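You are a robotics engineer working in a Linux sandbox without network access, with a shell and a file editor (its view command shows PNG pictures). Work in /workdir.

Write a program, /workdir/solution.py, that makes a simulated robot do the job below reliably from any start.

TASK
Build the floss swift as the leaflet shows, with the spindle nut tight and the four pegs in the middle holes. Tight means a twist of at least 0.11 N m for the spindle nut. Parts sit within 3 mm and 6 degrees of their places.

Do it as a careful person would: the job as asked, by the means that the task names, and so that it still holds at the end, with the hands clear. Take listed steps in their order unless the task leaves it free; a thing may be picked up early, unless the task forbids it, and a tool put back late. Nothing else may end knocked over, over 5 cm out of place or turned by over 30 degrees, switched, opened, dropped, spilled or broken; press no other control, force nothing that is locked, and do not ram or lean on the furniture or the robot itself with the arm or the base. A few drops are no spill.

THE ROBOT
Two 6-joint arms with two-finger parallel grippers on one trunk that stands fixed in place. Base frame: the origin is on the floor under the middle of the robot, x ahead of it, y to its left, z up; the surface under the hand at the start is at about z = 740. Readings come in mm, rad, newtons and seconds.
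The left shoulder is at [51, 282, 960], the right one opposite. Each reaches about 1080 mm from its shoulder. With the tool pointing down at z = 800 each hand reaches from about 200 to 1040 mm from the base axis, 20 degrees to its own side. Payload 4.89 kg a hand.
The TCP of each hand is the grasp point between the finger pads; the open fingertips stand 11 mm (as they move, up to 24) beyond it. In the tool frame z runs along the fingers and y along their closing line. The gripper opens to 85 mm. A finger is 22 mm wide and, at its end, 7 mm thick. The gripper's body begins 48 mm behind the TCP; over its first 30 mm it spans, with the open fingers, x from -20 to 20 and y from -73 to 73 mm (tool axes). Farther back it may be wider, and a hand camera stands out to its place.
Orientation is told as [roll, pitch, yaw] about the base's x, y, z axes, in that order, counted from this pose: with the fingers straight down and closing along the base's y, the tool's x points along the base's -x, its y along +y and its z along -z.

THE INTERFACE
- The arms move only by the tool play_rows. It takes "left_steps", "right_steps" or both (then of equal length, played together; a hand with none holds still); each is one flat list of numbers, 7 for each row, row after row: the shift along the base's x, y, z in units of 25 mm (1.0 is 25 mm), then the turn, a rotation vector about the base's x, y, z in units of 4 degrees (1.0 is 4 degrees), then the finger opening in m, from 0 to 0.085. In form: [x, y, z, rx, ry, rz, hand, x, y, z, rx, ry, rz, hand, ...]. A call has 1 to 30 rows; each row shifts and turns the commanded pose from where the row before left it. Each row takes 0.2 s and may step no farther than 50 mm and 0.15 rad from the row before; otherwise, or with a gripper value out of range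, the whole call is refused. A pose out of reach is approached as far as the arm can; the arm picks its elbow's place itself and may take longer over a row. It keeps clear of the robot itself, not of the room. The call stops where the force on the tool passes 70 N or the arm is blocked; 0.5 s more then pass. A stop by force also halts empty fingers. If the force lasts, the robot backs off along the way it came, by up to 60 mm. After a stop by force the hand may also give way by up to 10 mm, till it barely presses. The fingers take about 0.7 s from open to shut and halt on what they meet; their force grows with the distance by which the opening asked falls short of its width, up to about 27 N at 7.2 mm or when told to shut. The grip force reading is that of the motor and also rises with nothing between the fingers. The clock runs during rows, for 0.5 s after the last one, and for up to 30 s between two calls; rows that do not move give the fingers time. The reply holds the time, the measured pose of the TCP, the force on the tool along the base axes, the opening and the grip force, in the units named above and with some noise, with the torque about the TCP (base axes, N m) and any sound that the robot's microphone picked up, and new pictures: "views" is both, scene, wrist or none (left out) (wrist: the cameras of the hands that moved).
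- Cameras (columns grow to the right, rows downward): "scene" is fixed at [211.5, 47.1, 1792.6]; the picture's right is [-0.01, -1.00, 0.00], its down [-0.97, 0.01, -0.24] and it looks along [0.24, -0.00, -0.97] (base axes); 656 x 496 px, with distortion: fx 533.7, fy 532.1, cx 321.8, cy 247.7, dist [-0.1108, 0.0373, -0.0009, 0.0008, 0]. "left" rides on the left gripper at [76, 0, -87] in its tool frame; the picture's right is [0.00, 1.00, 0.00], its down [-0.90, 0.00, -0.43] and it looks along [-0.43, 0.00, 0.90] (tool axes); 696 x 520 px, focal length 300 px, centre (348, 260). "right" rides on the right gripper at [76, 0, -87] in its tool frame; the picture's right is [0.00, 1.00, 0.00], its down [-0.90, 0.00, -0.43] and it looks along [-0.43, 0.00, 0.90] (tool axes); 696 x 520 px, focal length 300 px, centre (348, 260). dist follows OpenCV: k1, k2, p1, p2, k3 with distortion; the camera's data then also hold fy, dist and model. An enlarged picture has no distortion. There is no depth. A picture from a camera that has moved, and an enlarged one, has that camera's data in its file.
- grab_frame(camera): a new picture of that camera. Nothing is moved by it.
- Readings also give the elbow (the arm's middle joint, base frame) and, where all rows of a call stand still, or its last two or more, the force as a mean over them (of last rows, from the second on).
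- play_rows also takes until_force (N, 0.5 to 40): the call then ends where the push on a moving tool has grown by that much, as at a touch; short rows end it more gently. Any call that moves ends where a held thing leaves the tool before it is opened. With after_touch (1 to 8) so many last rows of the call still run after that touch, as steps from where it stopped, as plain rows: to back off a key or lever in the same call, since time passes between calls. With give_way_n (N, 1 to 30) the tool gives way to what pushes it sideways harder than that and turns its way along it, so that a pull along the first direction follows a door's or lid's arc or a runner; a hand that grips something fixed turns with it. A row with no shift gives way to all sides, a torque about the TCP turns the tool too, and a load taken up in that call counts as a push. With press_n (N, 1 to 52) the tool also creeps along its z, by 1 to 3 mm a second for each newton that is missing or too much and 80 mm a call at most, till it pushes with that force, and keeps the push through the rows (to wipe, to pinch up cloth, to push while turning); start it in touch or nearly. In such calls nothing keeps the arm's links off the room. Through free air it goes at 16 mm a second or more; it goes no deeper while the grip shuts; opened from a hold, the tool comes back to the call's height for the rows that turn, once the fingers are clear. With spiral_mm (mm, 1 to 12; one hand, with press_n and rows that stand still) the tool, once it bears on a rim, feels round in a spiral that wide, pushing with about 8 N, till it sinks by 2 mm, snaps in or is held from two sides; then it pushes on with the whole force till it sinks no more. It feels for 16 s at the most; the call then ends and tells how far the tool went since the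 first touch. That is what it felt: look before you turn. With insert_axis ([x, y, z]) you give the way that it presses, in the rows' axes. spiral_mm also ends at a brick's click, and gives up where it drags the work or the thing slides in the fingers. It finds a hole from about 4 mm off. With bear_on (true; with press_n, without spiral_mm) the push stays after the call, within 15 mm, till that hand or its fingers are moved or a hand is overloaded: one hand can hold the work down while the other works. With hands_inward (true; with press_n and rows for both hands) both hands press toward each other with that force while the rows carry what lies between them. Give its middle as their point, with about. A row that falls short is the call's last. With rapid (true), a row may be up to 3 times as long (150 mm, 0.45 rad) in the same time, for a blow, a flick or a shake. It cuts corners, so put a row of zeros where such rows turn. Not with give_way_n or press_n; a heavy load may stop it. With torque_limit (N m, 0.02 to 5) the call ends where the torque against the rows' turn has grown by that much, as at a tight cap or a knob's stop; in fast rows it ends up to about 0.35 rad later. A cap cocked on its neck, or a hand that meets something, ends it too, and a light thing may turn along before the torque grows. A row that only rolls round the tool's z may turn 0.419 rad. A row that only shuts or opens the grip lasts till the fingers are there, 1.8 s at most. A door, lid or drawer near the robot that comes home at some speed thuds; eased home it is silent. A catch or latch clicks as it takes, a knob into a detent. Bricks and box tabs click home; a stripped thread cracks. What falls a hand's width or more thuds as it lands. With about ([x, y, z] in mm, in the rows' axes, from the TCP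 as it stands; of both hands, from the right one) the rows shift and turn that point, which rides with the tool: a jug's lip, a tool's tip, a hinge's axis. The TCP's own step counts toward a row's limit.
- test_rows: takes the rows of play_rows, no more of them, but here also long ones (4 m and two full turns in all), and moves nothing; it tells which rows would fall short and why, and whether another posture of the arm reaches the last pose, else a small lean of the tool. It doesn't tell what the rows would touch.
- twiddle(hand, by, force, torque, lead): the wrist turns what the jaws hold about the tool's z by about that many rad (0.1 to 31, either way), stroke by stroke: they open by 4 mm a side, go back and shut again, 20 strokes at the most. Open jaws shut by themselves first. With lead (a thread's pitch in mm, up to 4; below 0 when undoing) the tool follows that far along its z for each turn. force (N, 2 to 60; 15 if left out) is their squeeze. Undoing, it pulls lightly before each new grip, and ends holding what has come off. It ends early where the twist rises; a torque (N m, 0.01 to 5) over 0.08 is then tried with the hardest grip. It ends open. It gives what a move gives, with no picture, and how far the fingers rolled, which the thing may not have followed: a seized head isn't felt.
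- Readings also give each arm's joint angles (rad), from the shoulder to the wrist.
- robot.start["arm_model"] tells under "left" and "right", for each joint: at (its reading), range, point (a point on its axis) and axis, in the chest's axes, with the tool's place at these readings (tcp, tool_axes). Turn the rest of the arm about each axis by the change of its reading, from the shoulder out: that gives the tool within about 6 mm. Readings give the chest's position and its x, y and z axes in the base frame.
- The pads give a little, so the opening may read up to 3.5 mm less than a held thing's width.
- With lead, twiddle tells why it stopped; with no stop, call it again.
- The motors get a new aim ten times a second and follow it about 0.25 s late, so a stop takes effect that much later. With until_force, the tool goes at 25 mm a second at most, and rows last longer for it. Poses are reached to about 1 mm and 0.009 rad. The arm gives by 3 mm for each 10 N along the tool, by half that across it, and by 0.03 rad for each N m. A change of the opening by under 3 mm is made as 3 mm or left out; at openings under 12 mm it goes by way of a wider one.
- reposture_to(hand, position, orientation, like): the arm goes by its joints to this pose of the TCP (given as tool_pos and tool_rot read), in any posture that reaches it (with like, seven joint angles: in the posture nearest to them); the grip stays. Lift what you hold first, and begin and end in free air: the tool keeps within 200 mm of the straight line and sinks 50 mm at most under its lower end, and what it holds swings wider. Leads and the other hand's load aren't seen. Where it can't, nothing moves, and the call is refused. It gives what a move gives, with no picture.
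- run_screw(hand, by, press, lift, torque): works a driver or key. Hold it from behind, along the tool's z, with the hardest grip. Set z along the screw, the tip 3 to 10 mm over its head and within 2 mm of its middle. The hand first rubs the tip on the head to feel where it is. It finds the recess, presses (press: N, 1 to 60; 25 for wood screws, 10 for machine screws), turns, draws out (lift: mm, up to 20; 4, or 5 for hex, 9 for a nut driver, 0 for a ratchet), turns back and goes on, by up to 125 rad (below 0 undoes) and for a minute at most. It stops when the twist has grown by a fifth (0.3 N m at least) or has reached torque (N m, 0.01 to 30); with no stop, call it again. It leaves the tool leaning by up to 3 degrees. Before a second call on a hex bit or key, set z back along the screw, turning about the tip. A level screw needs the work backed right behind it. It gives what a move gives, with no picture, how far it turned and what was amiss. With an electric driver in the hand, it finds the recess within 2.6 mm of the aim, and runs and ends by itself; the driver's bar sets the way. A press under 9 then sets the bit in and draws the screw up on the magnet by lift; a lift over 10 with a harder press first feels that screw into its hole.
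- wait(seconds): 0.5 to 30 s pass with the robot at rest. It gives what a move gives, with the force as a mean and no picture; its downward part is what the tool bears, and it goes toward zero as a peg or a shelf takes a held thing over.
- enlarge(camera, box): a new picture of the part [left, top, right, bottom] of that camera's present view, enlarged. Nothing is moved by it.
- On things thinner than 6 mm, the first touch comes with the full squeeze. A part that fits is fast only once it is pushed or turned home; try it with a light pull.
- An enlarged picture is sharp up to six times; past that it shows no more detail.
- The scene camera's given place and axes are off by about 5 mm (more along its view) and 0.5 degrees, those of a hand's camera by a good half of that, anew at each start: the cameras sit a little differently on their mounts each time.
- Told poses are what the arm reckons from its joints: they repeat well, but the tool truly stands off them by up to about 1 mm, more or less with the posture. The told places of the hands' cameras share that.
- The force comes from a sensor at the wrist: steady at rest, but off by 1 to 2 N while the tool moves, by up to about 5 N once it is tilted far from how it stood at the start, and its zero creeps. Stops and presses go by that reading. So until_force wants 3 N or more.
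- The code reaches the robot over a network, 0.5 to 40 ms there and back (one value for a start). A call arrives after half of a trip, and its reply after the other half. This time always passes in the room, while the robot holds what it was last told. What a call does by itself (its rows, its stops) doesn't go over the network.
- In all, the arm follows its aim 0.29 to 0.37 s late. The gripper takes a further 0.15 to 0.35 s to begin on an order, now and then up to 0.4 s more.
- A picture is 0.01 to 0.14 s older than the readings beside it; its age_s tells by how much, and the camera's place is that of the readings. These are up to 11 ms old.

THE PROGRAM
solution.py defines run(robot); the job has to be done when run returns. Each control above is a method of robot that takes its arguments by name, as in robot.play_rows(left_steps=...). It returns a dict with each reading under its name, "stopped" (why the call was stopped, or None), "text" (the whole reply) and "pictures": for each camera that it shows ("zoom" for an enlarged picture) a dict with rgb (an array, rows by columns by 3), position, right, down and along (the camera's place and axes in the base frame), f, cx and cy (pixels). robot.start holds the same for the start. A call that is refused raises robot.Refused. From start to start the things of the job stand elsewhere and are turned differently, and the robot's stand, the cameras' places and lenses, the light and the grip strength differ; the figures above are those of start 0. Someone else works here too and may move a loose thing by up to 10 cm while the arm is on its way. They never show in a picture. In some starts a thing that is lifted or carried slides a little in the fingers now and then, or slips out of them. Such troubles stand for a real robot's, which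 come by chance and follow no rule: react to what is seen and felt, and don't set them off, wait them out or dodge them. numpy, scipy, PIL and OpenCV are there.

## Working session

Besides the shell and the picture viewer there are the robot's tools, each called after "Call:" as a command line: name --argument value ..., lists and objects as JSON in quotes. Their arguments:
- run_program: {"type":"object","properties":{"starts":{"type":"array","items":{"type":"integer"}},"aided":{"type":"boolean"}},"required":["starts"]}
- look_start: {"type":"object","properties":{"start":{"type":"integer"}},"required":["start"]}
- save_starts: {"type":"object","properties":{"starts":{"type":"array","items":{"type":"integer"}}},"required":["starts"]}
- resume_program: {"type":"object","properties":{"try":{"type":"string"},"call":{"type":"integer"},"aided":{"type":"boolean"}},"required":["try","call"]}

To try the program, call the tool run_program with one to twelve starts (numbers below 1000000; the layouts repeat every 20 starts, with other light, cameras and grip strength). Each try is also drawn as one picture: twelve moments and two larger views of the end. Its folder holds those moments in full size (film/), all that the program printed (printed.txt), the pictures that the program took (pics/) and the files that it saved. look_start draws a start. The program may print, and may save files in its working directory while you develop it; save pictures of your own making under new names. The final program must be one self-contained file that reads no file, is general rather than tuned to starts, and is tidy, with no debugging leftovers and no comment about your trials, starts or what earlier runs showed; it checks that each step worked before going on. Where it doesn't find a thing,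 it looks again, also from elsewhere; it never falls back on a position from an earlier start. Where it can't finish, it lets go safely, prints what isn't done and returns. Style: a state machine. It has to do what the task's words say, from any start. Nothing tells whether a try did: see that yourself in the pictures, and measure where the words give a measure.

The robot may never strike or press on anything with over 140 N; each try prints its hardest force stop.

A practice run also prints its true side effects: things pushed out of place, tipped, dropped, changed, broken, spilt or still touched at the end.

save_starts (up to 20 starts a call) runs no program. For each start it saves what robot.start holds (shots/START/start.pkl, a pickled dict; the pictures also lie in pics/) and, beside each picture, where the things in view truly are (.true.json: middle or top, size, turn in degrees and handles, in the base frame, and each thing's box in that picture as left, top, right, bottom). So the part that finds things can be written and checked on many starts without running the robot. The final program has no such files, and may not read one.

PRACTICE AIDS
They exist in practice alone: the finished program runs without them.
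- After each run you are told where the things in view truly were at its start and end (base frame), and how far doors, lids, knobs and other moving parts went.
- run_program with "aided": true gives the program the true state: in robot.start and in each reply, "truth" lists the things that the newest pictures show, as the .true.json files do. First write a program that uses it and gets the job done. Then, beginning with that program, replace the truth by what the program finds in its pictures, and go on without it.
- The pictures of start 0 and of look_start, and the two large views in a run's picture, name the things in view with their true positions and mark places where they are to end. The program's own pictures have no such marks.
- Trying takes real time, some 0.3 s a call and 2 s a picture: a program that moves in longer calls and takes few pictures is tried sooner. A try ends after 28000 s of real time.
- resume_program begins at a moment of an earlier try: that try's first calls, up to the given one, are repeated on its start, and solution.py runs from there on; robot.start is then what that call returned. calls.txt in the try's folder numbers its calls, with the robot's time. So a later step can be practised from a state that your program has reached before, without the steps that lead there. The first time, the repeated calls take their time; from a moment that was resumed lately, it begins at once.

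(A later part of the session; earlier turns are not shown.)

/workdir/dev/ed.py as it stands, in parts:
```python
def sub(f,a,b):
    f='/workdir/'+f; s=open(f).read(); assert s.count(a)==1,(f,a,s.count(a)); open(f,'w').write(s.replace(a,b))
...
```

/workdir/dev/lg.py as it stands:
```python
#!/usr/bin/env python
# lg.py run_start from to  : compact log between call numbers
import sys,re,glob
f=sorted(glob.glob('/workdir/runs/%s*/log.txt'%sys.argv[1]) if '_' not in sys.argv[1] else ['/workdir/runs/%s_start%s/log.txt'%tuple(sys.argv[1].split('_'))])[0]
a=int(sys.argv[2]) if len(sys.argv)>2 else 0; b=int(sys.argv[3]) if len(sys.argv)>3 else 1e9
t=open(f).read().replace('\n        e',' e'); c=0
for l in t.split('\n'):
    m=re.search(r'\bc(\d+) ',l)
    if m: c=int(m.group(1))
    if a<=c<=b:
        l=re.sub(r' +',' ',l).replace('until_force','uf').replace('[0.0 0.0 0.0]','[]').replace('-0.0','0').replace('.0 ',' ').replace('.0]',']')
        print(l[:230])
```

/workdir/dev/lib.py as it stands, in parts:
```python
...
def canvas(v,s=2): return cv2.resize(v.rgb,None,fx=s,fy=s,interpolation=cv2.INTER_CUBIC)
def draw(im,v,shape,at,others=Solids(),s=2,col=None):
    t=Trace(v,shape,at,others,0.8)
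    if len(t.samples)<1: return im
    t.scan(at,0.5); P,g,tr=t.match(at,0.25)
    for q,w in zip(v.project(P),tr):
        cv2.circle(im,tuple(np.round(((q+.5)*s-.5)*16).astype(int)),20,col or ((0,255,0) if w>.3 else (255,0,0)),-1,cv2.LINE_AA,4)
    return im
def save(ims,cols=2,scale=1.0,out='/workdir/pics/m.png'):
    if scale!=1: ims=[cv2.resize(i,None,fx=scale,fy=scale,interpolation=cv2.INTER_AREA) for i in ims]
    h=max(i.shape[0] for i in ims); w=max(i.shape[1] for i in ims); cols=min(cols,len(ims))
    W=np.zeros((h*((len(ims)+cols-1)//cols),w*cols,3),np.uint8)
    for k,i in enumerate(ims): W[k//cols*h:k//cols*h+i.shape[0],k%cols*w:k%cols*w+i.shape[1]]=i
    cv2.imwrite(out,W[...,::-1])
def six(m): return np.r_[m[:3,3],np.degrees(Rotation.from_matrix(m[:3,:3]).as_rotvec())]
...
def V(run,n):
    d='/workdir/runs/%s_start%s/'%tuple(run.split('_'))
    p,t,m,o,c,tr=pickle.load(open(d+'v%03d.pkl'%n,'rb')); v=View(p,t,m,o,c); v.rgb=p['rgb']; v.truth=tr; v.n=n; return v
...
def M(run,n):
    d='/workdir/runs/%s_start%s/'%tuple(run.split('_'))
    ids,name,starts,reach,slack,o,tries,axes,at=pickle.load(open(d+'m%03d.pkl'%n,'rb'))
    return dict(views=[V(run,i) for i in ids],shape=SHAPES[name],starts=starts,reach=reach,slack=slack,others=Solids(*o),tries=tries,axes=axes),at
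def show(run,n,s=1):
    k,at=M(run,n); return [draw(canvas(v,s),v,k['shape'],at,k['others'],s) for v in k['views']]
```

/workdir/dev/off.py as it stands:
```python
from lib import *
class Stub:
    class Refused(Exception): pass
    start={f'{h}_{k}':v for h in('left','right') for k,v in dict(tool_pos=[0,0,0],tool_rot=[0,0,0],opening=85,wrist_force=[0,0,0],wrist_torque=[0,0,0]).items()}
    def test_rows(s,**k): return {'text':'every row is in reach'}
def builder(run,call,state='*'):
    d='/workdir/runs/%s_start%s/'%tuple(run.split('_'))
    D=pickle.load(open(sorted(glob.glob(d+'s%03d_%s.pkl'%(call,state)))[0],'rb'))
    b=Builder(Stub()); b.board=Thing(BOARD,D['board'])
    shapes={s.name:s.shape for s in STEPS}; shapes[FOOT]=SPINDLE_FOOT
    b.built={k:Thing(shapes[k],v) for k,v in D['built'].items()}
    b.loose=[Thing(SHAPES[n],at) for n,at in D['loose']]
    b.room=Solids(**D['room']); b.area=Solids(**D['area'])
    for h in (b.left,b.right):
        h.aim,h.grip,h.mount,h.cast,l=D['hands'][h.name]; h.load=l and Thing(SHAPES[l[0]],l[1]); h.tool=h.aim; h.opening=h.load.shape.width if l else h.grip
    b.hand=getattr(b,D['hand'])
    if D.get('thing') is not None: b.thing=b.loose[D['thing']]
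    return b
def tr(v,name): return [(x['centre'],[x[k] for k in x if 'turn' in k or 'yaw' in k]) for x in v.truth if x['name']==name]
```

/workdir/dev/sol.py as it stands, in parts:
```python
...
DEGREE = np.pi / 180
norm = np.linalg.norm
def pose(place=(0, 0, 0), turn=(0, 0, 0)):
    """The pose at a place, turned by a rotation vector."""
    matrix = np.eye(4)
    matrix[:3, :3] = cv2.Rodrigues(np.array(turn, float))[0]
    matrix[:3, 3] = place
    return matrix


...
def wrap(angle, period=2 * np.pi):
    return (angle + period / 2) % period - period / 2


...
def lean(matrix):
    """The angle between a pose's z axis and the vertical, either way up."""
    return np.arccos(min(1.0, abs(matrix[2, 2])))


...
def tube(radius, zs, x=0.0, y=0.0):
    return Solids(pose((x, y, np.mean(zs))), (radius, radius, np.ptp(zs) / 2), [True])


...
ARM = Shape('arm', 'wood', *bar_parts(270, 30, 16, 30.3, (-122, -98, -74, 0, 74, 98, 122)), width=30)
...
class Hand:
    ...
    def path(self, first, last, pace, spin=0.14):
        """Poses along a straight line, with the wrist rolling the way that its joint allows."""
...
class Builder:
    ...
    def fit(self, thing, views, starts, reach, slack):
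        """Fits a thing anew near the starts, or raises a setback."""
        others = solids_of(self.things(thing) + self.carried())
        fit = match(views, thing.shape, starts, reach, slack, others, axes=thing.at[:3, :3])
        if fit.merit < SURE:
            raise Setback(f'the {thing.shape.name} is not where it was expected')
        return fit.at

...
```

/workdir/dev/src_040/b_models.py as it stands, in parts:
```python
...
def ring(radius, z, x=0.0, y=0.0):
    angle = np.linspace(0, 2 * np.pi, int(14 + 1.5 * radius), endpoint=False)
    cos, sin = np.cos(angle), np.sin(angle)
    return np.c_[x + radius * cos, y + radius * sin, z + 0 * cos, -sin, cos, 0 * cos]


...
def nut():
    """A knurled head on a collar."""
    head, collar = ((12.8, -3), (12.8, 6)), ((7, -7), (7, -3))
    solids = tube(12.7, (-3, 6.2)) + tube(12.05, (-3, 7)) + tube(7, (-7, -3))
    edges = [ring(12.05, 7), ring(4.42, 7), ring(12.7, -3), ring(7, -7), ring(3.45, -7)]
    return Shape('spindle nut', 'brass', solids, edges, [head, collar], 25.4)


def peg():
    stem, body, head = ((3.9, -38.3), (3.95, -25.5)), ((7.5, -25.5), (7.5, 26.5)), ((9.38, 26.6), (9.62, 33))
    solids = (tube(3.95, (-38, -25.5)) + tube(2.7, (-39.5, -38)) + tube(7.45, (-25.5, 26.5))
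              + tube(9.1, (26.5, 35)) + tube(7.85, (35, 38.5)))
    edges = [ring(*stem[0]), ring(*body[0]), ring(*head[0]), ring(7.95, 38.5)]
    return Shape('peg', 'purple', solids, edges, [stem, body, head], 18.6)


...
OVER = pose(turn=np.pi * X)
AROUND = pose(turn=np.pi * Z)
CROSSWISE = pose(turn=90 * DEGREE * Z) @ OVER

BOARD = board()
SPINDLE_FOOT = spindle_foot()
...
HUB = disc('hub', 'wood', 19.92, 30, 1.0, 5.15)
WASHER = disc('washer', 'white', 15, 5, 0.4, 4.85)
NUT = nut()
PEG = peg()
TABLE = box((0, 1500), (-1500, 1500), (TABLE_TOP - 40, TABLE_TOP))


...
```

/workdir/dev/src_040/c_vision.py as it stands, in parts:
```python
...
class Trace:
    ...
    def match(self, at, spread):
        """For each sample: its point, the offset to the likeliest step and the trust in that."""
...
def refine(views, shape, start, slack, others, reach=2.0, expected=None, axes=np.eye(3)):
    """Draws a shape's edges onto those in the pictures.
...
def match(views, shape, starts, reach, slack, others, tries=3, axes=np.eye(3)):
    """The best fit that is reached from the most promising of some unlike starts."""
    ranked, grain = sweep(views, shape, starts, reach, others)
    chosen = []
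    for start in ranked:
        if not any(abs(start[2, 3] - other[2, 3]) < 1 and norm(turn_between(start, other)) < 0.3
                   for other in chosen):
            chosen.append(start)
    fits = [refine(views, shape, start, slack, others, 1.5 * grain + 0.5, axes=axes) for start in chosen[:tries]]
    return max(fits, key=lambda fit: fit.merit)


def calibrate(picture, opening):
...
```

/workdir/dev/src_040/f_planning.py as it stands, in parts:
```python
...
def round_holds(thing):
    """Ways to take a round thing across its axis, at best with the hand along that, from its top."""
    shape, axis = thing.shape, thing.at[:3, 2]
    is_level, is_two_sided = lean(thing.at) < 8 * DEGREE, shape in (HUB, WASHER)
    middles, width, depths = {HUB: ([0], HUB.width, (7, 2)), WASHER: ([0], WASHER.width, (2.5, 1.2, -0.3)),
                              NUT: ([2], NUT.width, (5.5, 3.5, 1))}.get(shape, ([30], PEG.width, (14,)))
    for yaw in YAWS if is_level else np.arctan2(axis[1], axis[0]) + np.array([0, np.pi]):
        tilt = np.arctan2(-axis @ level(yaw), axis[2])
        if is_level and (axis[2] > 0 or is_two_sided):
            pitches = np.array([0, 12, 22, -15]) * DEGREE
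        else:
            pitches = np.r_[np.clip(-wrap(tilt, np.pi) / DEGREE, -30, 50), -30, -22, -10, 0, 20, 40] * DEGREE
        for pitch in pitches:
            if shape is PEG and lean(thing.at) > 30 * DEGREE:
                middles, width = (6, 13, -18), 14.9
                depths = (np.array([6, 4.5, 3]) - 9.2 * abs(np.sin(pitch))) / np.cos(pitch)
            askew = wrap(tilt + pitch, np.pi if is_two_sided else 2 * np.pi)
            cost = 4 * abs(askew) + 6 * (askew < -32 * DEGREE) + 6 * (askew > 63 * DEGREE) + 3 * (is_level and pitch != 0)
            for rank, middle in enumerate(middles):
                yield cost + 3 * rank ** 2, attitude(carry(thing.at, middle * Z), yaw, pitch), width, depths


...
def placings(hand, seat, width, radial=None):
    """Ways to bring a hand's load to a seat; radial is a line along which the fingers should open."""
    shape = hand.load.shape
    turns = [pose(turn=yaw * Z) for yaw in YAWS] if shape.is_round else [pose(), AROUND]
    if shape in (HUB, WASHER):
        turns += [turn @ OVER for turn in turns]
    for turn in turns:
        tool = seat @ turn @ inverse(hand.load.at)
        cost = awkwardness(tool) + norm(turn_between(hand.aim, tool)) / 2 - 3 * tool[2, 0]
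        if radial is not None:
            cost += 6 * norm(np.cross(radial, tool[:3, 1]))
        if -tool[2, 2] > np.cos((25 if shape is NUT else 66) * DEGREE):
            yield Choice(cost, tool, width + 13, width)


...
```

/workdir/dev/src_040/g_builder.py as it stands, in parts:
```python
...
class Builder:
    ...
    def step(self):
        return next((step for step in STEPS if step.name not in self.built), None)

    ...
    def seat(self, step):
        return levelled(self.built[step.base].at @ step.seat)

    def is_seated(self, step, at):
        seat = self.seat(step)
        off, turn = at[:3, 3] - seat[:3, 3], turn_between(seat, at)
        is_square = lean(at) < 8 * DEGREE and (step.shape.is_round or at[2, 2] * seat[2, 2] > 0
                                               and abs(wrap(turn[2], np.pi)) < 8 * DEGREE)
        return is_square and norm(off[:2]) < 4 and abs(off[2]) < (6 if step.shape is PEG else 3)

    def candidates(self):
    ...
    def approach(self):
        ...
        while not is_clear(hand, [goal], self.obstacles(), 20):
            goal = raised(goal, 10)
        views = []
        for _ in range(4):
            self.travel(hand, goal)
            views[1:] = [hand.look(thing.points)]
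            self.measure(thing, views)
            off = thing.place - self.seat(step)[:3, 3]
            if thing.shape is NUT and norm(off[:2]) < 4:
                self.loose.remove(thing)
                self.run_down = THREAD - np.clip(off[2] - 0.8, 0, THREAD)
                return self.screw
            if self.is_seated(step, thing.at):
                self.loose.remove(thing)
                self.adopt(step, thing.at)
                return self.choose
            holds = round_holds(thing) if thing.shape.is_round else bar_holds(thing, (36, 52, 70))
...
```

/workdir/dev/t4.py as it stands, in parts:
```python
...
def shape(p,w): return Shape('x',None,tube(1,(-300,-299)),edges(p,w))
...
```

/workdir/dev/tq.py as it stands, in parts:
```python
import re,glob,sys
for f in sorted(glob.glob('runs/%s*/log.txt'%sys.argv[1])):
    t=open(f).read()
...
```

View /workdir/pics/m.png

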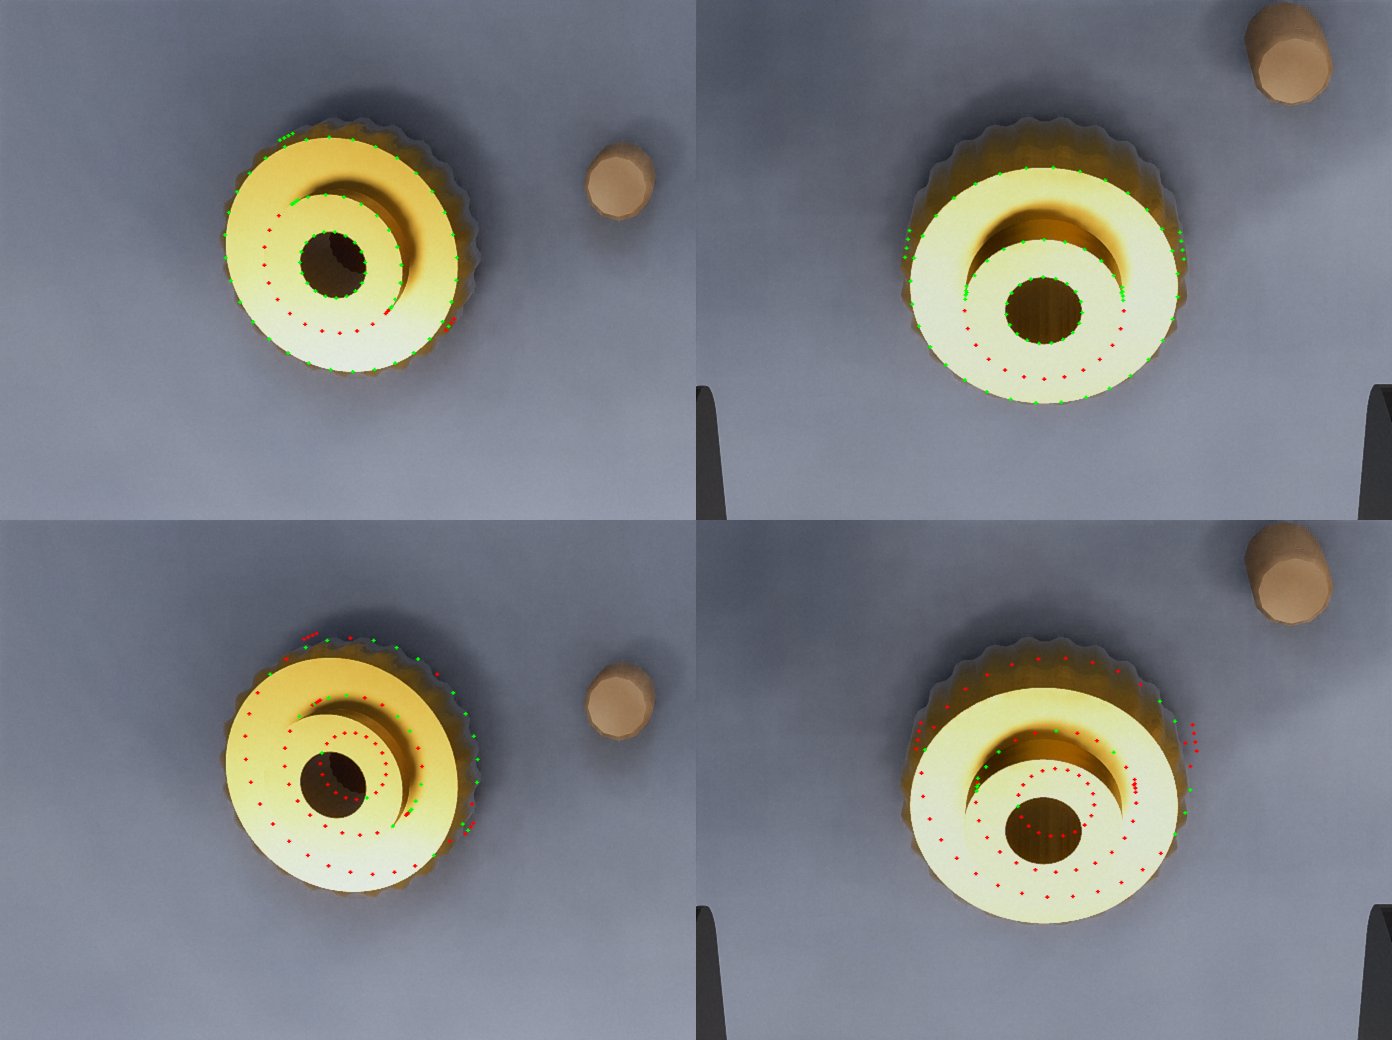

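```bash
cd /workdir; python - <<'E'
import sys; sys.path.insert(0,'dev')
from ed import *
sub('src/b_models.py',"""    solids = tube(12.7, (-3, 6.2)) + tube(12.05, (-3, 7)) + tube(7, (-7, -3))
    edges = [ring(12.05, 7), ring(4.42, 7), ring(12.7, -3), ring(7, -7), ring(3.45, -7)]""",
"""    solids = tube(12.7, (-2.3, 6.2)) + tube(12.05, (-3, 7)) + tube(7, (-7, -3))
    edges = [ring(12.05, 7), ring(4.42, 7), ring(12.05, -3), ring(7, -7), ring(3.35, -7)]""")
sub('src/c_vision.py',"""for start in chosen[:tries]]
    return max""","""for start in chosen[:tries]]
    if shape is NUT:
        fits += [refine(views, shape, fit.at @ NUT_TWIN, slack, others, 1.5, axes=axes) for fit in fits]
    return max""")
sub('src/b_models.py',"CROSSWISE = pose(turn=90 * DEGREE * Z) @ OVER\n","CROSSWISE = pose(turn=90 * DEGREE * Z) @ OVER\nNUT_TWIN = pose(4 * Z) @ OVER       # the nut the other way up, with its head's face in the same place\n")
E
cd dev; cat > t.py <<'E'
from off import *
import re
rows=[]
for d in sorted(glob.glob('/workdir/runs/0[34]*')):
    if not os.path.exists(d+'/log.txt'): continue
    run=d.split('/')[-1].replace('start','')
    for l in open(d+'/log.txt'):
        m=re.match(r'\s+m(\d+) spindle nut .*merit (\S+)',l)
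        if m and sum(r[0]==run for r in rows)<9:
            k,at=M(run,int(m.group(1))); f=match(**k); T=tr(k['views'][0],'spindle nut')
            rows.append((run,))
            print(run,m.group(1),len(k['views']),'old',m.group(2),'new %.2f'%f.merit,'up %.2f %.2f'%(at[2,2],f.at[2,2]),'d',f.at[:3,3]-at[:3,3],'err',f.at[:3,3]-T[0][0] if T else '')
E
python t.py > ../dump.txt; awk '{printf "%s %s v%s %s>%s up %s>%s %s\n",$1,$2,$3,$5,$7,$9,$10,substr($0,index($0,"err"))}' ../dump.txt | awk '{a=$4; split(a,b,">"); if (b[2]<0.66 || b[2]<b[1]-0.04 || $6!="1.00>1.00") print}'; wc -l ../dump.txt
```

```text
034_15 38 v1 0.61>0.63 up 1.00>1.00 err 
036_19 34 v1 0.59>0.61 up 1.00>1.00 err [-1.04 -0.67  2.02]
036_3 38 v1 0.60>0.65 up 1.00>1.00 err [ 0.11 -0.06  1.43]
036_5 32 v1 0.72>0.79 up 0.60>0.60 err [ 0.01 -0.27  0.89]
036_5 33 v2 0.75>0.83 up 0.59>0.60 err [-0.04 -0.3   0.81]
039_202 32 v1 0.71>0.73 up 1.00>0.99 err [ 1.25 -1.26 -2.15]
039_205 35 v1 0.70>0.76 up 0.60>0.60 err [-0.54  0.22  0.14]
039_205 36 v2 0.74>0.80 up 0.60>0.60 err [-0.29  0.02 -0.5 ]
039_208 32 v1 0.67>0.73 up 0.67>0.67 err [-0.48  0.71  0.97]
039_208 33 v2 0.72>0.78 up 0.67>0.67 err [-0.23  0.4   0.02]
039_208 34 v1 0.70>0.70 up 0.99>0.99 err [ 0.13 -0.02  0.48]
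039_208 37 v1 0.61>0.63 up 1.00>1.00 err [-0.18 -0.84  1.59]
040_210 44 v1 0.64>0.73 up 0.99>1.00 err [-0.28  0.03  0.34]
040_212 40 v1 0.55>0.68 up 1.00>-1.00 err [ 0.83 -0.34  0.39]
040_212 41 v2 0.58>0.74 up 1.00>-1.00 err [ 0.87 -0.43  0.08]
040_212 42 v1 0.50>0.74 up 1.00>-1.00 err [ 1.47  0.25 -0.65]
040_212 43 v1 0.39>0.46 up 1.00>-0.99 err [ 1.34  0.23 -1.49]
040_212 46 v1 0.53>0.67 up 1.00>-1.00 err [ 1.01 -0.3   0.71]
040_212 47 v2 0.57>0.73 up 1.00>-1.00 err [ 1.45 -0.76 -0.45]
040_212 48 v1 0.50>0.72 up 1.00>-1.00 err [-0.05  0.36  0.35]
040_213 50 v1 0.54>0.68 up 1.00>-1.00 err [0.43 0.44 0.51]
040_213 51 v2 0.61>0.75 up 1.00>-1.00 err [0.5  0.22 0.07]
040_213 52 v1 0.52>0.73 up 1.00>-1.00 err [-0.25  0.67  0.42]
040_213 57 v1 0.57>0.70 up 1.00>-1.00 err [0.24 0.35 1.27]
040_213 60 v1 0.56>0.71 up 1.00>-1.00 err [ 0.47 -0.02  1.1 ]
040_213 63 v1 0.56>0.71 up 1.00>-1.00 err [0.89 0.55 0.63]
040_213 66 v1 0.57>0.70 up 1.00>-1.00 err [0.37 0.42 0.71]
040_217 47 v1 0.57>0.69 up 1.00>-1.00 err [-0.13  0.9  -0.61]
040_217 48 v2 0.58>0.73 up 1.00>-1.00 err [-0.08  0.71  0.02]
040_217 49 v1 0.59>0.75 up 1.00>-1.00 err [-0.53  0.79 -0.61]
040_217 54 v1 0.56>0.63 up 1.00>-1.00 err [-0.34  0.58  0.54]
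040_217 57 v1 0.56>0.64 up 1.00>-1.00 err [-0.35  0.99  0.52]
040_217 60 v1 0.56>0.63 up 1.00>-1.00 err [-0.32  0.71  0.58]
040_217 63 v1 0.56>0.45 up 1.00>0.20 err [-1.78  0.74  7.17]
154 ../dump.txt
```

```bash
cd /workdir/dev; python lg.py 040_216 108 150 | grep -v '^ c' | cut -c1-230
```

```text
ALIGN (lower arm) c110 t145 wall 197
TESTDROP lower arm 14 19 [613 125 849]
SETBACK test drop 14/19
RECOVER (lower arm) c113 t150 wall 203
SURVEY (lower arm) c116 t154 wall 206
 m19 feet v [119, 120] merit 0.70 seen 742 [599.4 50.5 757.7] tilt [0 0.1] up yaw 90 d [-0.7 0 0.5] err [-0.6 -0.5 -0.3] 0.39s
 search v [119, 120] 8 3.3s arm[602 380 757]179 washer[673 -226 756]14 spindle n[523 -350 746]1 peg[505 -145 792]0 peg[566 -145 791]0 peg[689 -145 787]2 peg[630 -144 788]5
CHOOSE (lower arm) c120 t159 wall 215
APPROACH (lower arm) c121 t164 wall 219
 m20 arm v [123] merit 0.90 seen 142 [603.2 380.3 756.8] tilt [0 0.3] dn yaw 0 d [1.4 0.2 0.3] err [0.2 0.3 -0.2] 0.06s
 m21 arm v [123, 126] merit 0.95 seen 288 [603.1 380.2 756.9] tilt [0.1 0.4] dn yaw 0 d [-0.1 -0.1 0.2] err [0.1 0.2 -0.1] 0.12s
PICK (lower arm) c127 t168 wall 223
ALIGN (lower arm) c131 t175 wall 234
SET_DOWN (lower arm) c131 t175 wall 234
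SETBACK the arm sat badly in the fingers and was put down
RECOVER (lower arm) c136 t186 wall 247
SURVEY (lower arm) c137 t187 wall 248
 m22 feet v [140, 141] merit 0.75 seen 745 [599.4 50.7 757.8] tilt [0 0.1] up yaw 90.1 d [0 0.2 0.1] err [-0.6 -0.3 -0.2] 0.44s
 search v [140, 141] 8 3.2s arm[491 260 757]179 arm[599 173 775]0 washer[673 -226 756]13 spindle n[524 -350 748]27 peg[505 -145 792]0 peg[565 -145 791]0 peg[687 -145 790]3 peg[626 -145 790]0
CHOOSE (lower arm) c141 t192 wall 256
APPROACH (lower arm) c142 t197 wall 260
 m23 arm v [144] merit 0.36 seen 207 [601.6 176 763.9] tilt [4.5 5.1] up yaw 46.6 d [2.2 3.3 -11.3] err [-0.4 4 -9.1] 0.07s
 search v [145] 1 0.3s
SETBACK the arm is not where it was expected
RECOVER (lower arm) c145 t200 wall 264
SURVEY (lower arm) c147 t203 wall 266
 m24 feet v [150, 151] merit 0.78 seen 621 [599.4 51 757.3] tilt [0 0.1] up yaw 90 d [0 0.3 -0.5] err [-0.6 0 -0.7] 0.38s
 search v [150, 151] 8 2.8s arm[491 260 757]179 arm[600 173 774]0 washer[670 -225 761]3 spindle n[523 -350 746]1 peg[505 -145 792]0 peg[565 -145 790]0 peg[688 -144 789]3 peg[629 -144 789]5
```

```bash
cd /workdir/dev; cat > t.py <<'E'
from off import *
k,at=M('040_216',23)
v=k['views'][0]
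print(tr(v,'swift arm'),[six(s) for s in k['starts'][:2]])
ims=show('040_216',23,1)
best=None
for yaw in (45,47,49,51):
    st=pose((602,172,775),yaw*DEGREE*Z)
    f=match([v],ARM,[st],6.0,(5,5,5,6,6,3),k['others']); print(yaw,f.merit,six(f.at))
    if not best or f.merit>best.merit: best=f
ims.append(draw(canvas(v,1),v,ARM,best.at,k['others'],1))
for n in (119,120,140,141):
    w=V('040_216',n); ims.append(draw(canvas(w,1),w,ARM,best.at,k['others'],1))
save(ims,3,0.85)
E
python t.py
```

```text
[([602.0, 172.0, 773.0], [46.0]), ([492.0, 260.0, 757.0], [90.0])] [array([599.34, 172.67, 775.23,  -0.  ,   0.  ,  48.7 ]), array([599.34, 172.67, 772.23,  -0.  ,   0.  ,  48.7 ])]
45 0.6519428771230603 [601.65 172.31 773.73  -7.42   1.13  44.93]
47 0.2725074214037491 [602.94 172.08 771.64   3.33   0.81  46.27]
49 0.2801595756644375 [601.37 174.74 766.77   4.19  -0.86  46.96]
51 0.28327947151092137 [601.72 173.42 770.63   2.86   4.67  50.38]
```

View /workdir/pics/m.png

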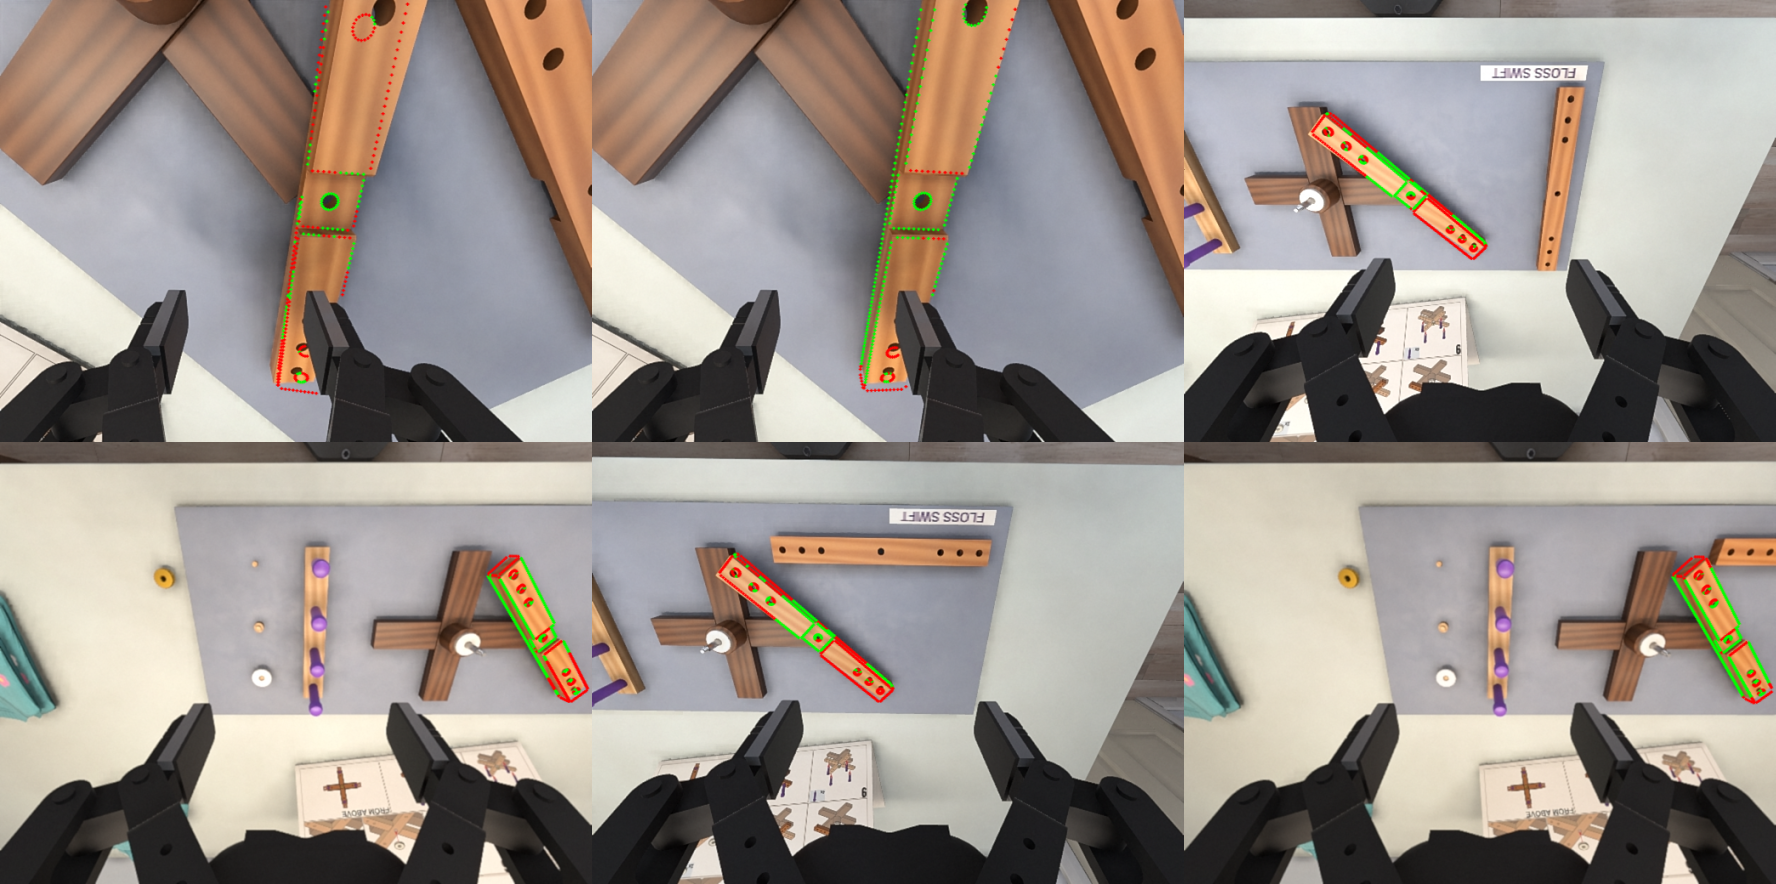

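```bash
cd /workdir; python - <<'E'
import sys; sys.path.insert(0,'dev')
from ed import *
sub('src/f_planning.py',"""            cost = 4 * abs(askew) + 6 * (askew < -32 * DEGREE) + 6 * (askew > 63 * DEGREE) + 3 * (is_level and pitch != 0)
""","""            cost = (4 * abs(askew) + 8 * (askew < -32 * DEGREE) + 6 * (askew > 63 * DEGREE)
                    + 3 * (is_level and pitch != 0))
""")
sub('src/g_builder.py',"""        is_square = lean(at) < 8 * DEGREE and (step.shape.is_round or at[2, 2] * seat[2, 2] > 0
                                               and abs(wrap(turn[2], np.pi)) < 8 * DEGREE)
        return is_square and norm(off[:2]) < 4 and abs(off[2]) < (6 if step.shape is PEG else 3)
""","""        is_square = lean(at) < 8 * DEGREE and (step.shape.is_round or abs(wrap(turn[2], np.pi)) < 8 * DEGREE)
        return (is_square and self.is_right_way_up(step, at)
                and norm(off[:2]) < 4 and abs(off[2]) < (6 if step.shape is PEG else 3))
""")
sub('src/g_builder.py',"""    def is_seated(self, step, at):
""","""    def is_right_way_up(self, step, at):
        return step.shape in TWO_SIDED or at[2, 2] * self.seat(step)[2, 2] > 0

    def is_seated(self, step, at):
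""")
sub('src/g_builder.py',"if thing.shape is NUT and norm(off[:2]) < 4:","if thing.shape is NUT and norm(off[:2]) < 4 and self.is_right_way_up(step, thing.at):")
sub('src/b_models.py',"PEG = peg()\n","PEG = peg()\nTWO_SIDED = HUB, WASHER\n")
sub('src/f_planning.py',"shape in (HUB, WASHER)\n","shape in TWO_SIDED\n")
sub('src/f_planning.py',"if shape in (HUB, WASHER):","if shape in TWO_SIDED:")
E
grep -h "SETBACK" runs/03[4-9]*/log.txt | sort | uniq -c | sort -rn | cut -c1-200; python dev/res.py 040_213 260 - approach
```

```text
     35 SETBACK the part is nowhere to be seen
     15 SETBACK the peg had to be moved to make room for the fingers
      5 SETBACK there is no room for the fingers at the spindle nut
      5 SETBACK the peg sat badly in the fingers and was put down
      3 SETBACK the arm is not where it was expected
      1 SETBACK the peg does not go into its hole
      1 SETBACK the fingers met something on the way down
      1 SETBACK the cross foot is not where it was expected
      1 SETBACK the arm sat badly in the fingers and was put down
      1 SETBACK stopped in row 9 (left hand): the held thing left the tool; the commanded pose is now the measured one
      1 SETBACK stopped in row 8 (right hand): the held thing left the tool; the commanded pose is now the measured one
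      1 SETBACK stopped in row 8 (left hand): the held thing left the tool; the commanded pose is now the measured one
      1 SETBACK stopped in row 7 (right hand): the held thing left the tool; the commanded pose is now the measured one
      1 SETBACK stopped in row 4 (left hand): the held thing left the tool; the commanded pose is now the measured one
      1 SETBACK stopped in row 12 (right hand): the held thing left the tool; the commanded pose is now the measured one
      1 SETBACK stopped in row 11 (right hand): the held thing left the tool; the commanded pose is now the measured one
      1 SETBACK stopped in row 11 (left hand): the held thing left the tool; the commanded pose is now the measured one
1781 solution.py
/workdir/runs/040_start213/s260_approach.pkl
```

Call:
resume_program --try "runs/040_start213" --call 260 --aided true

```text
start 213: the program ran to its end; ended at 777 s after 354 calls; force stops 0; side effects: none; picture: runs/041_start213/film.png
truly, at the start (base frame, mm): cross foot middle [395.0, 245.0, 758.0], turned 0.0 degrees; wooden hub middle [497.0, -338.0, 760.0], turned 136.0 degrees; nylon washer middle [390.0, -225.0, 760.0], turned -90.0 degrees; nylon washer middle [470.0, -225.0, 760.0], turned -90.0 degrees; swift arm middle [403.0, 315.0, 757.0], turned 0.0 degrees; swift arm middle [403.0, 380.0, 757.0], turned 0.0 degrees; swift peg middle [305.0, -145.0, 790.0], turned -90.0 degrees; swift peg middle [365.0, -145.0, 790.0], turned -90.0 degrees; swift peg middle [425.0, -145.0, 790.0], turned -90.0 degrees; swift peg middle [485.0, -145.0, 790.0], turned -90.0 degrees; spindle nut middle [339.0, -254.0, 756.0], turned -142.0 degrees; swift leaflet middle [698.0, 155.0, 873.0], turned -97.0 degrees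; teal t-shirt middle [815.0, -506.0, 768.0], its own corners (two of the hem, then the upper outer ends) [[752.0, -488.0, 742.0], [781.0, -575.0, 742.0], [811.0, -602.0, 741.0], [771.0, -423.0, 741.0]], the middle of its top edge [915.0, -527.0, 742.0], 20% lying open; spindle foot middle [400.0, 50.0, 791.0], turned -90.0 degrees; floss swift board middle [395.0, 50.0, 752.0], turned -90.0 degrees
truly, at the end (base frame, mm): cross foot middle [401.0, 50.0, 758.0], turned -1.0 degrees; wooden hub middle [401.0, 50.0, 782.0], turned -137.0 degrees; nylon washer middle [401.0, 50.0, 820.0], turned -129.0 degrees; swift arm middle [401.0, 50.0, 810.0], turned 89.0 degrees; swift arm middle [401.0, 50.0, 810.0], turned -1.0 degrees; swift peg middle [303.0, 51.0, 843.0], turned -1.0 degrees; swift peg middle [402.0, 148.0, 843.0], turned -87.0 degrees; swift peg middle [400.0, -48.0, 843.0], turned -91.0 degrees; swift peg middle [499.0, 48.0, 843.0], turned 0.0 degrees; spindle nut middle [401.0, 50.0, 831.0], turned -36.0 degrees; folded teal t-shirt middle [440.0, -675.0, 771.0], turned -89.0 degrees; folded teal t-shirt middle [450.0, -670.0, 750.0], turned -91.0 degrees
spindle nut: the spindle nut sat badly in the fingers and was put down
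spindle nut: the spindle nut sat badly in the fingers and was put down
spindle nut: the spindle nut sat badly in the fingers and was put down
The floss swift is built.
```

```bash
cd /workdir; python dev/lg.py 041_213 260 350 | grep -v '^ c' | cut -c1-200; grep -n "TWO_SIDED\|NUT_TWIN\|is_right_way_up" src/*.py
```

```text
APPROACH (spindle nut) c262 t0 wall 1
 m1 spindle nut v [264] merit 0.67 seen 67 [312.4 -254 756.3] tilt [-0.5 0.4] dn yaw -1.1 d [-0.8 -0.2 0.6] err [0.4 0 0.3] 0.15s
 m2 spindle nut v [264, 267] merit 0.73 seen 135 [312.5 -253.8 756.1] tilt [0.2 -0.1] dn yaw 0.2 d [0.1 0.1 -0.2] err [0.5 0.2 0.1] 0.27s
PICK (spindle nut) c268 t360 wall 6
ALIGN (spindle nut) c272 t368 wall 13
SET_DOWN (spindle nut) c272 t368 wall 13
SETBACK the spindle nut sat badly in the fingers and was put down
RECOVER (spindle nut) c277 t380 wall 24
SURVEY (spindle nut) c278 t381 wall 25
 m3 arm v [281, 282] merit 0.82 seen 518 [400.8 49.7 809.3] tilt [0 0] up yaw 90 d [0.8 -0.6 -0.9] err [0.8 -0.3 -0.7] 0.33s
 m4 feet v [281, 282] merit 0.65 seen 302 [400.7 49.8 756.9] tilt [0 0.1] up yaw 89.8 d [-0.1 0.1 -0.4] err [0.7 -0.2 -1.1] 0.24s
 search v [281, 282] 5 1.0s spindle n[331 -278 761]81 peg[306 -145 792]0 peg[366 -146 791]0 peg[427 -145 790]0 peg[488 -145 790]2
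CHOOSE (spindle nut) c282 t386 wall 31
APPROACH (spindle nut) c283 t390 wall 33
 m5 spindle nut v [285] merit 0.40 seen 75 [330.8 -279.2 755.9] tilt [8.1 77.5] up yaw 32 d [0.2 -1.2 -5.4] err [-3.2 0.8 -0.1] 0.16s
 search v [286] 1 0.2s spindle n[334 -280 757]178
 m6 spindle nut v [286, 289] merit 0.73 seen 135 [334.6 -280 756.4] tilt [-0.3 0.2] dn yaw 0 d [0.2 0 -0.3] err [0.6 0 0.4] 0.25s
PICK (spindle nut) c290 t394 wall 39
ALIGN (spindle nut) c294 t402 wall 46
SET_DOWN (spindle nut) c294 t402 wall 46
SETBACK the spindle nut sat badly in the fingers and was put down
RECOVER (spindle nut) c299 t413 wall 57
SURVEY (spindle nut) c300 t414 wall 58
 m7 arm v [303, 304] merit 0.95 seen 523 [399.7 50.1 809.8] tilt [0 0] up yaw 90.1 d [-0.9 0.3 0.9] err [-0.3 0.1 -0.2] 0.37s
 m8 feet v [303, 304] merit 0.82 seen 454 [399.4 50.4 758.2] tilt [0 0.1] up yaw 90.1 d [-0.3 0.2 0.4] err [-0.6 0.4 0.2] 0.29s
 search v [303, 304] 5 1.1s spindle n[296 -279 757]13 peg[305 -145 794]0 peg[365 -145 790]0 peg[425 -145 790]0 peg[487 -144 790]2
CHOOSE (spindle nut) c304 t419 wall 64
APPROACH (spindle nut) c305 t423 wall 66
 m9 spindle nut v [307] merit 0.69 seen 67 [295.5 -280.7 756.7] tilt [0.2 0.4] dn yaw -0.1 d [-1 -1.9 -0.6] err [0.5 0.3 0.7] 0.16s
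 m10 spindle nut v [307, 311] merit 0.75 seen 139 [295.7 -280.9 756.2] tilt [0.1 -0.1] dn yaw 0 d [0.2 -0.2 -0.5] err [0.7 0.1 0.2] 0.29s
PICK (spindle nut) c313 t429 wall 75
ALIGN (spindle nut) c317 t438 wall 83
SET_DOWN (spindle nut) c317 t438 wall 83
 test right hand would fall short: row 2, 3, 4 (row 2: the arm would meet the robot's body; short by 26 mm and 0.314 rad; another posture of the arm reaches the last pose)
SETBACK the spindle nut sat badly in the fingers and was put down
RECOVER (spindle nut) c323 t449 wall 95
SURVEY (spindle nut) c324 t450 wall 96
 m11 arm v [327, 328] merit 0.92 seen 519 [400 50 810.2] tilt [0 -0.1] up yaw 90.1 d [0.7 -0.4 0] err [0 0 0.2] 0.36s
 m12 feet v [327, 328] merit 0.79 seen 455 [399.8 50.3 758.4] tilt [0 0.1] up yaw 90.2 d [-0.3 0.3 0.3] err [-0.2 0.3 0.4] 0.27s
 search v [327, 328] 5 1.0s spindle n[312 -296 755]0 peg[306 -145 794]0 peg[366 -145 791]0 peg[487 -144 789]1 peg[429 -144 788]3
CHOOSE (spindle nut) c328 t455 wall 103
APPROACH (spindle nut) c329 t459 wall 105
 m13 spindle nut v [331] merit 0.73 seen 43 [312.4 -295 756.6] tilt [0.8 -0.2] up yaw 0 d [-0.1 0.6 1.6] err [0.4 0 0.6] 0.20s
 m14 spindle nut v [331, 334] merit 0.82 seen 86 [312.6 -295.5 755.6] tilt [-0.7 -0.5] up yaw 0 d [0.3 -0.5 -1] err [0.6 -0.5 -0.4] 0.39s
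PICK (spindle nut) c335 t463 wall 110
ALIGN (spindle nut) c339 t472 wall 117
 m15 spindle nut v [342] merit 0.66 seen 35 [413.5 50.7 853.4] tilt [0.5 2.5] up yaw 0 d [-1.2 -0.1 1.4] err [-0.5 -0.3 1.4] 0.08s
 m16 arm v [342, 343] merit 0.95 seen 349 [401 50.1 810] tilt [0.1 0] up yaw 90 d [1.2 -0.2 -0.4] err [1 0.1 0] 0.17s
 m17 feet v [342, 343] merit 0.74 seen 160 [400.9 50.2 757.7] tilt [0 0.1] up yaw 89.9 d [-0.1 0.1 -0.3] err [0.9 0.2 -0.3] 0.15s
THREAD (spindle nut) c345 t480 wall 129
 m18 spindle nut v [347] merit 0.67 seen 35 [402 50.2 837.5] tilt [0.1 0] up yaw 0 d [0.8 0.1 -0.9] err [1 0.2 0.5] 0.10s
START_NUT (spindle nut) c347 t481 wall 133
SCREW (spindle nut) c350 t488 wall 155
src/b_models.py:121:NUT_TWIN = pose(4 * Z) @ OVER       # the nut the other way up, with its head's face in the same place
src/b_models.py:132:TWO_SIDED = HUB, WASHER
src/c_vision.py:191:        fits += [refine(views, shape, fit.at @ NUT_TWIN, slack, others, 1.5, axes=axes) for fit in fits]
src/f_planning.py:50:    is_level, is_two_sided = lean(thing.at) < 8 * DEGREE, shape in TWO_SIDED
src/f_planning.py:83:    if shape in TWO_SIDED:
src/g_builder.py:92:    def is_right_way_up(self, step, at):
src/g_builder.py:93:        return step.shape in TWO_SIDED or at[2, 2] * self.seat(step)[2, 2] > 0
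src/g_builder.py:99:        return (is_square and self.is_right_way_up(step, at)
src/g_builder.py:324:            if thing.shape is NUT and norm(off[:2]) < 4 and self.is_right_way_up(step, thing.at):
```

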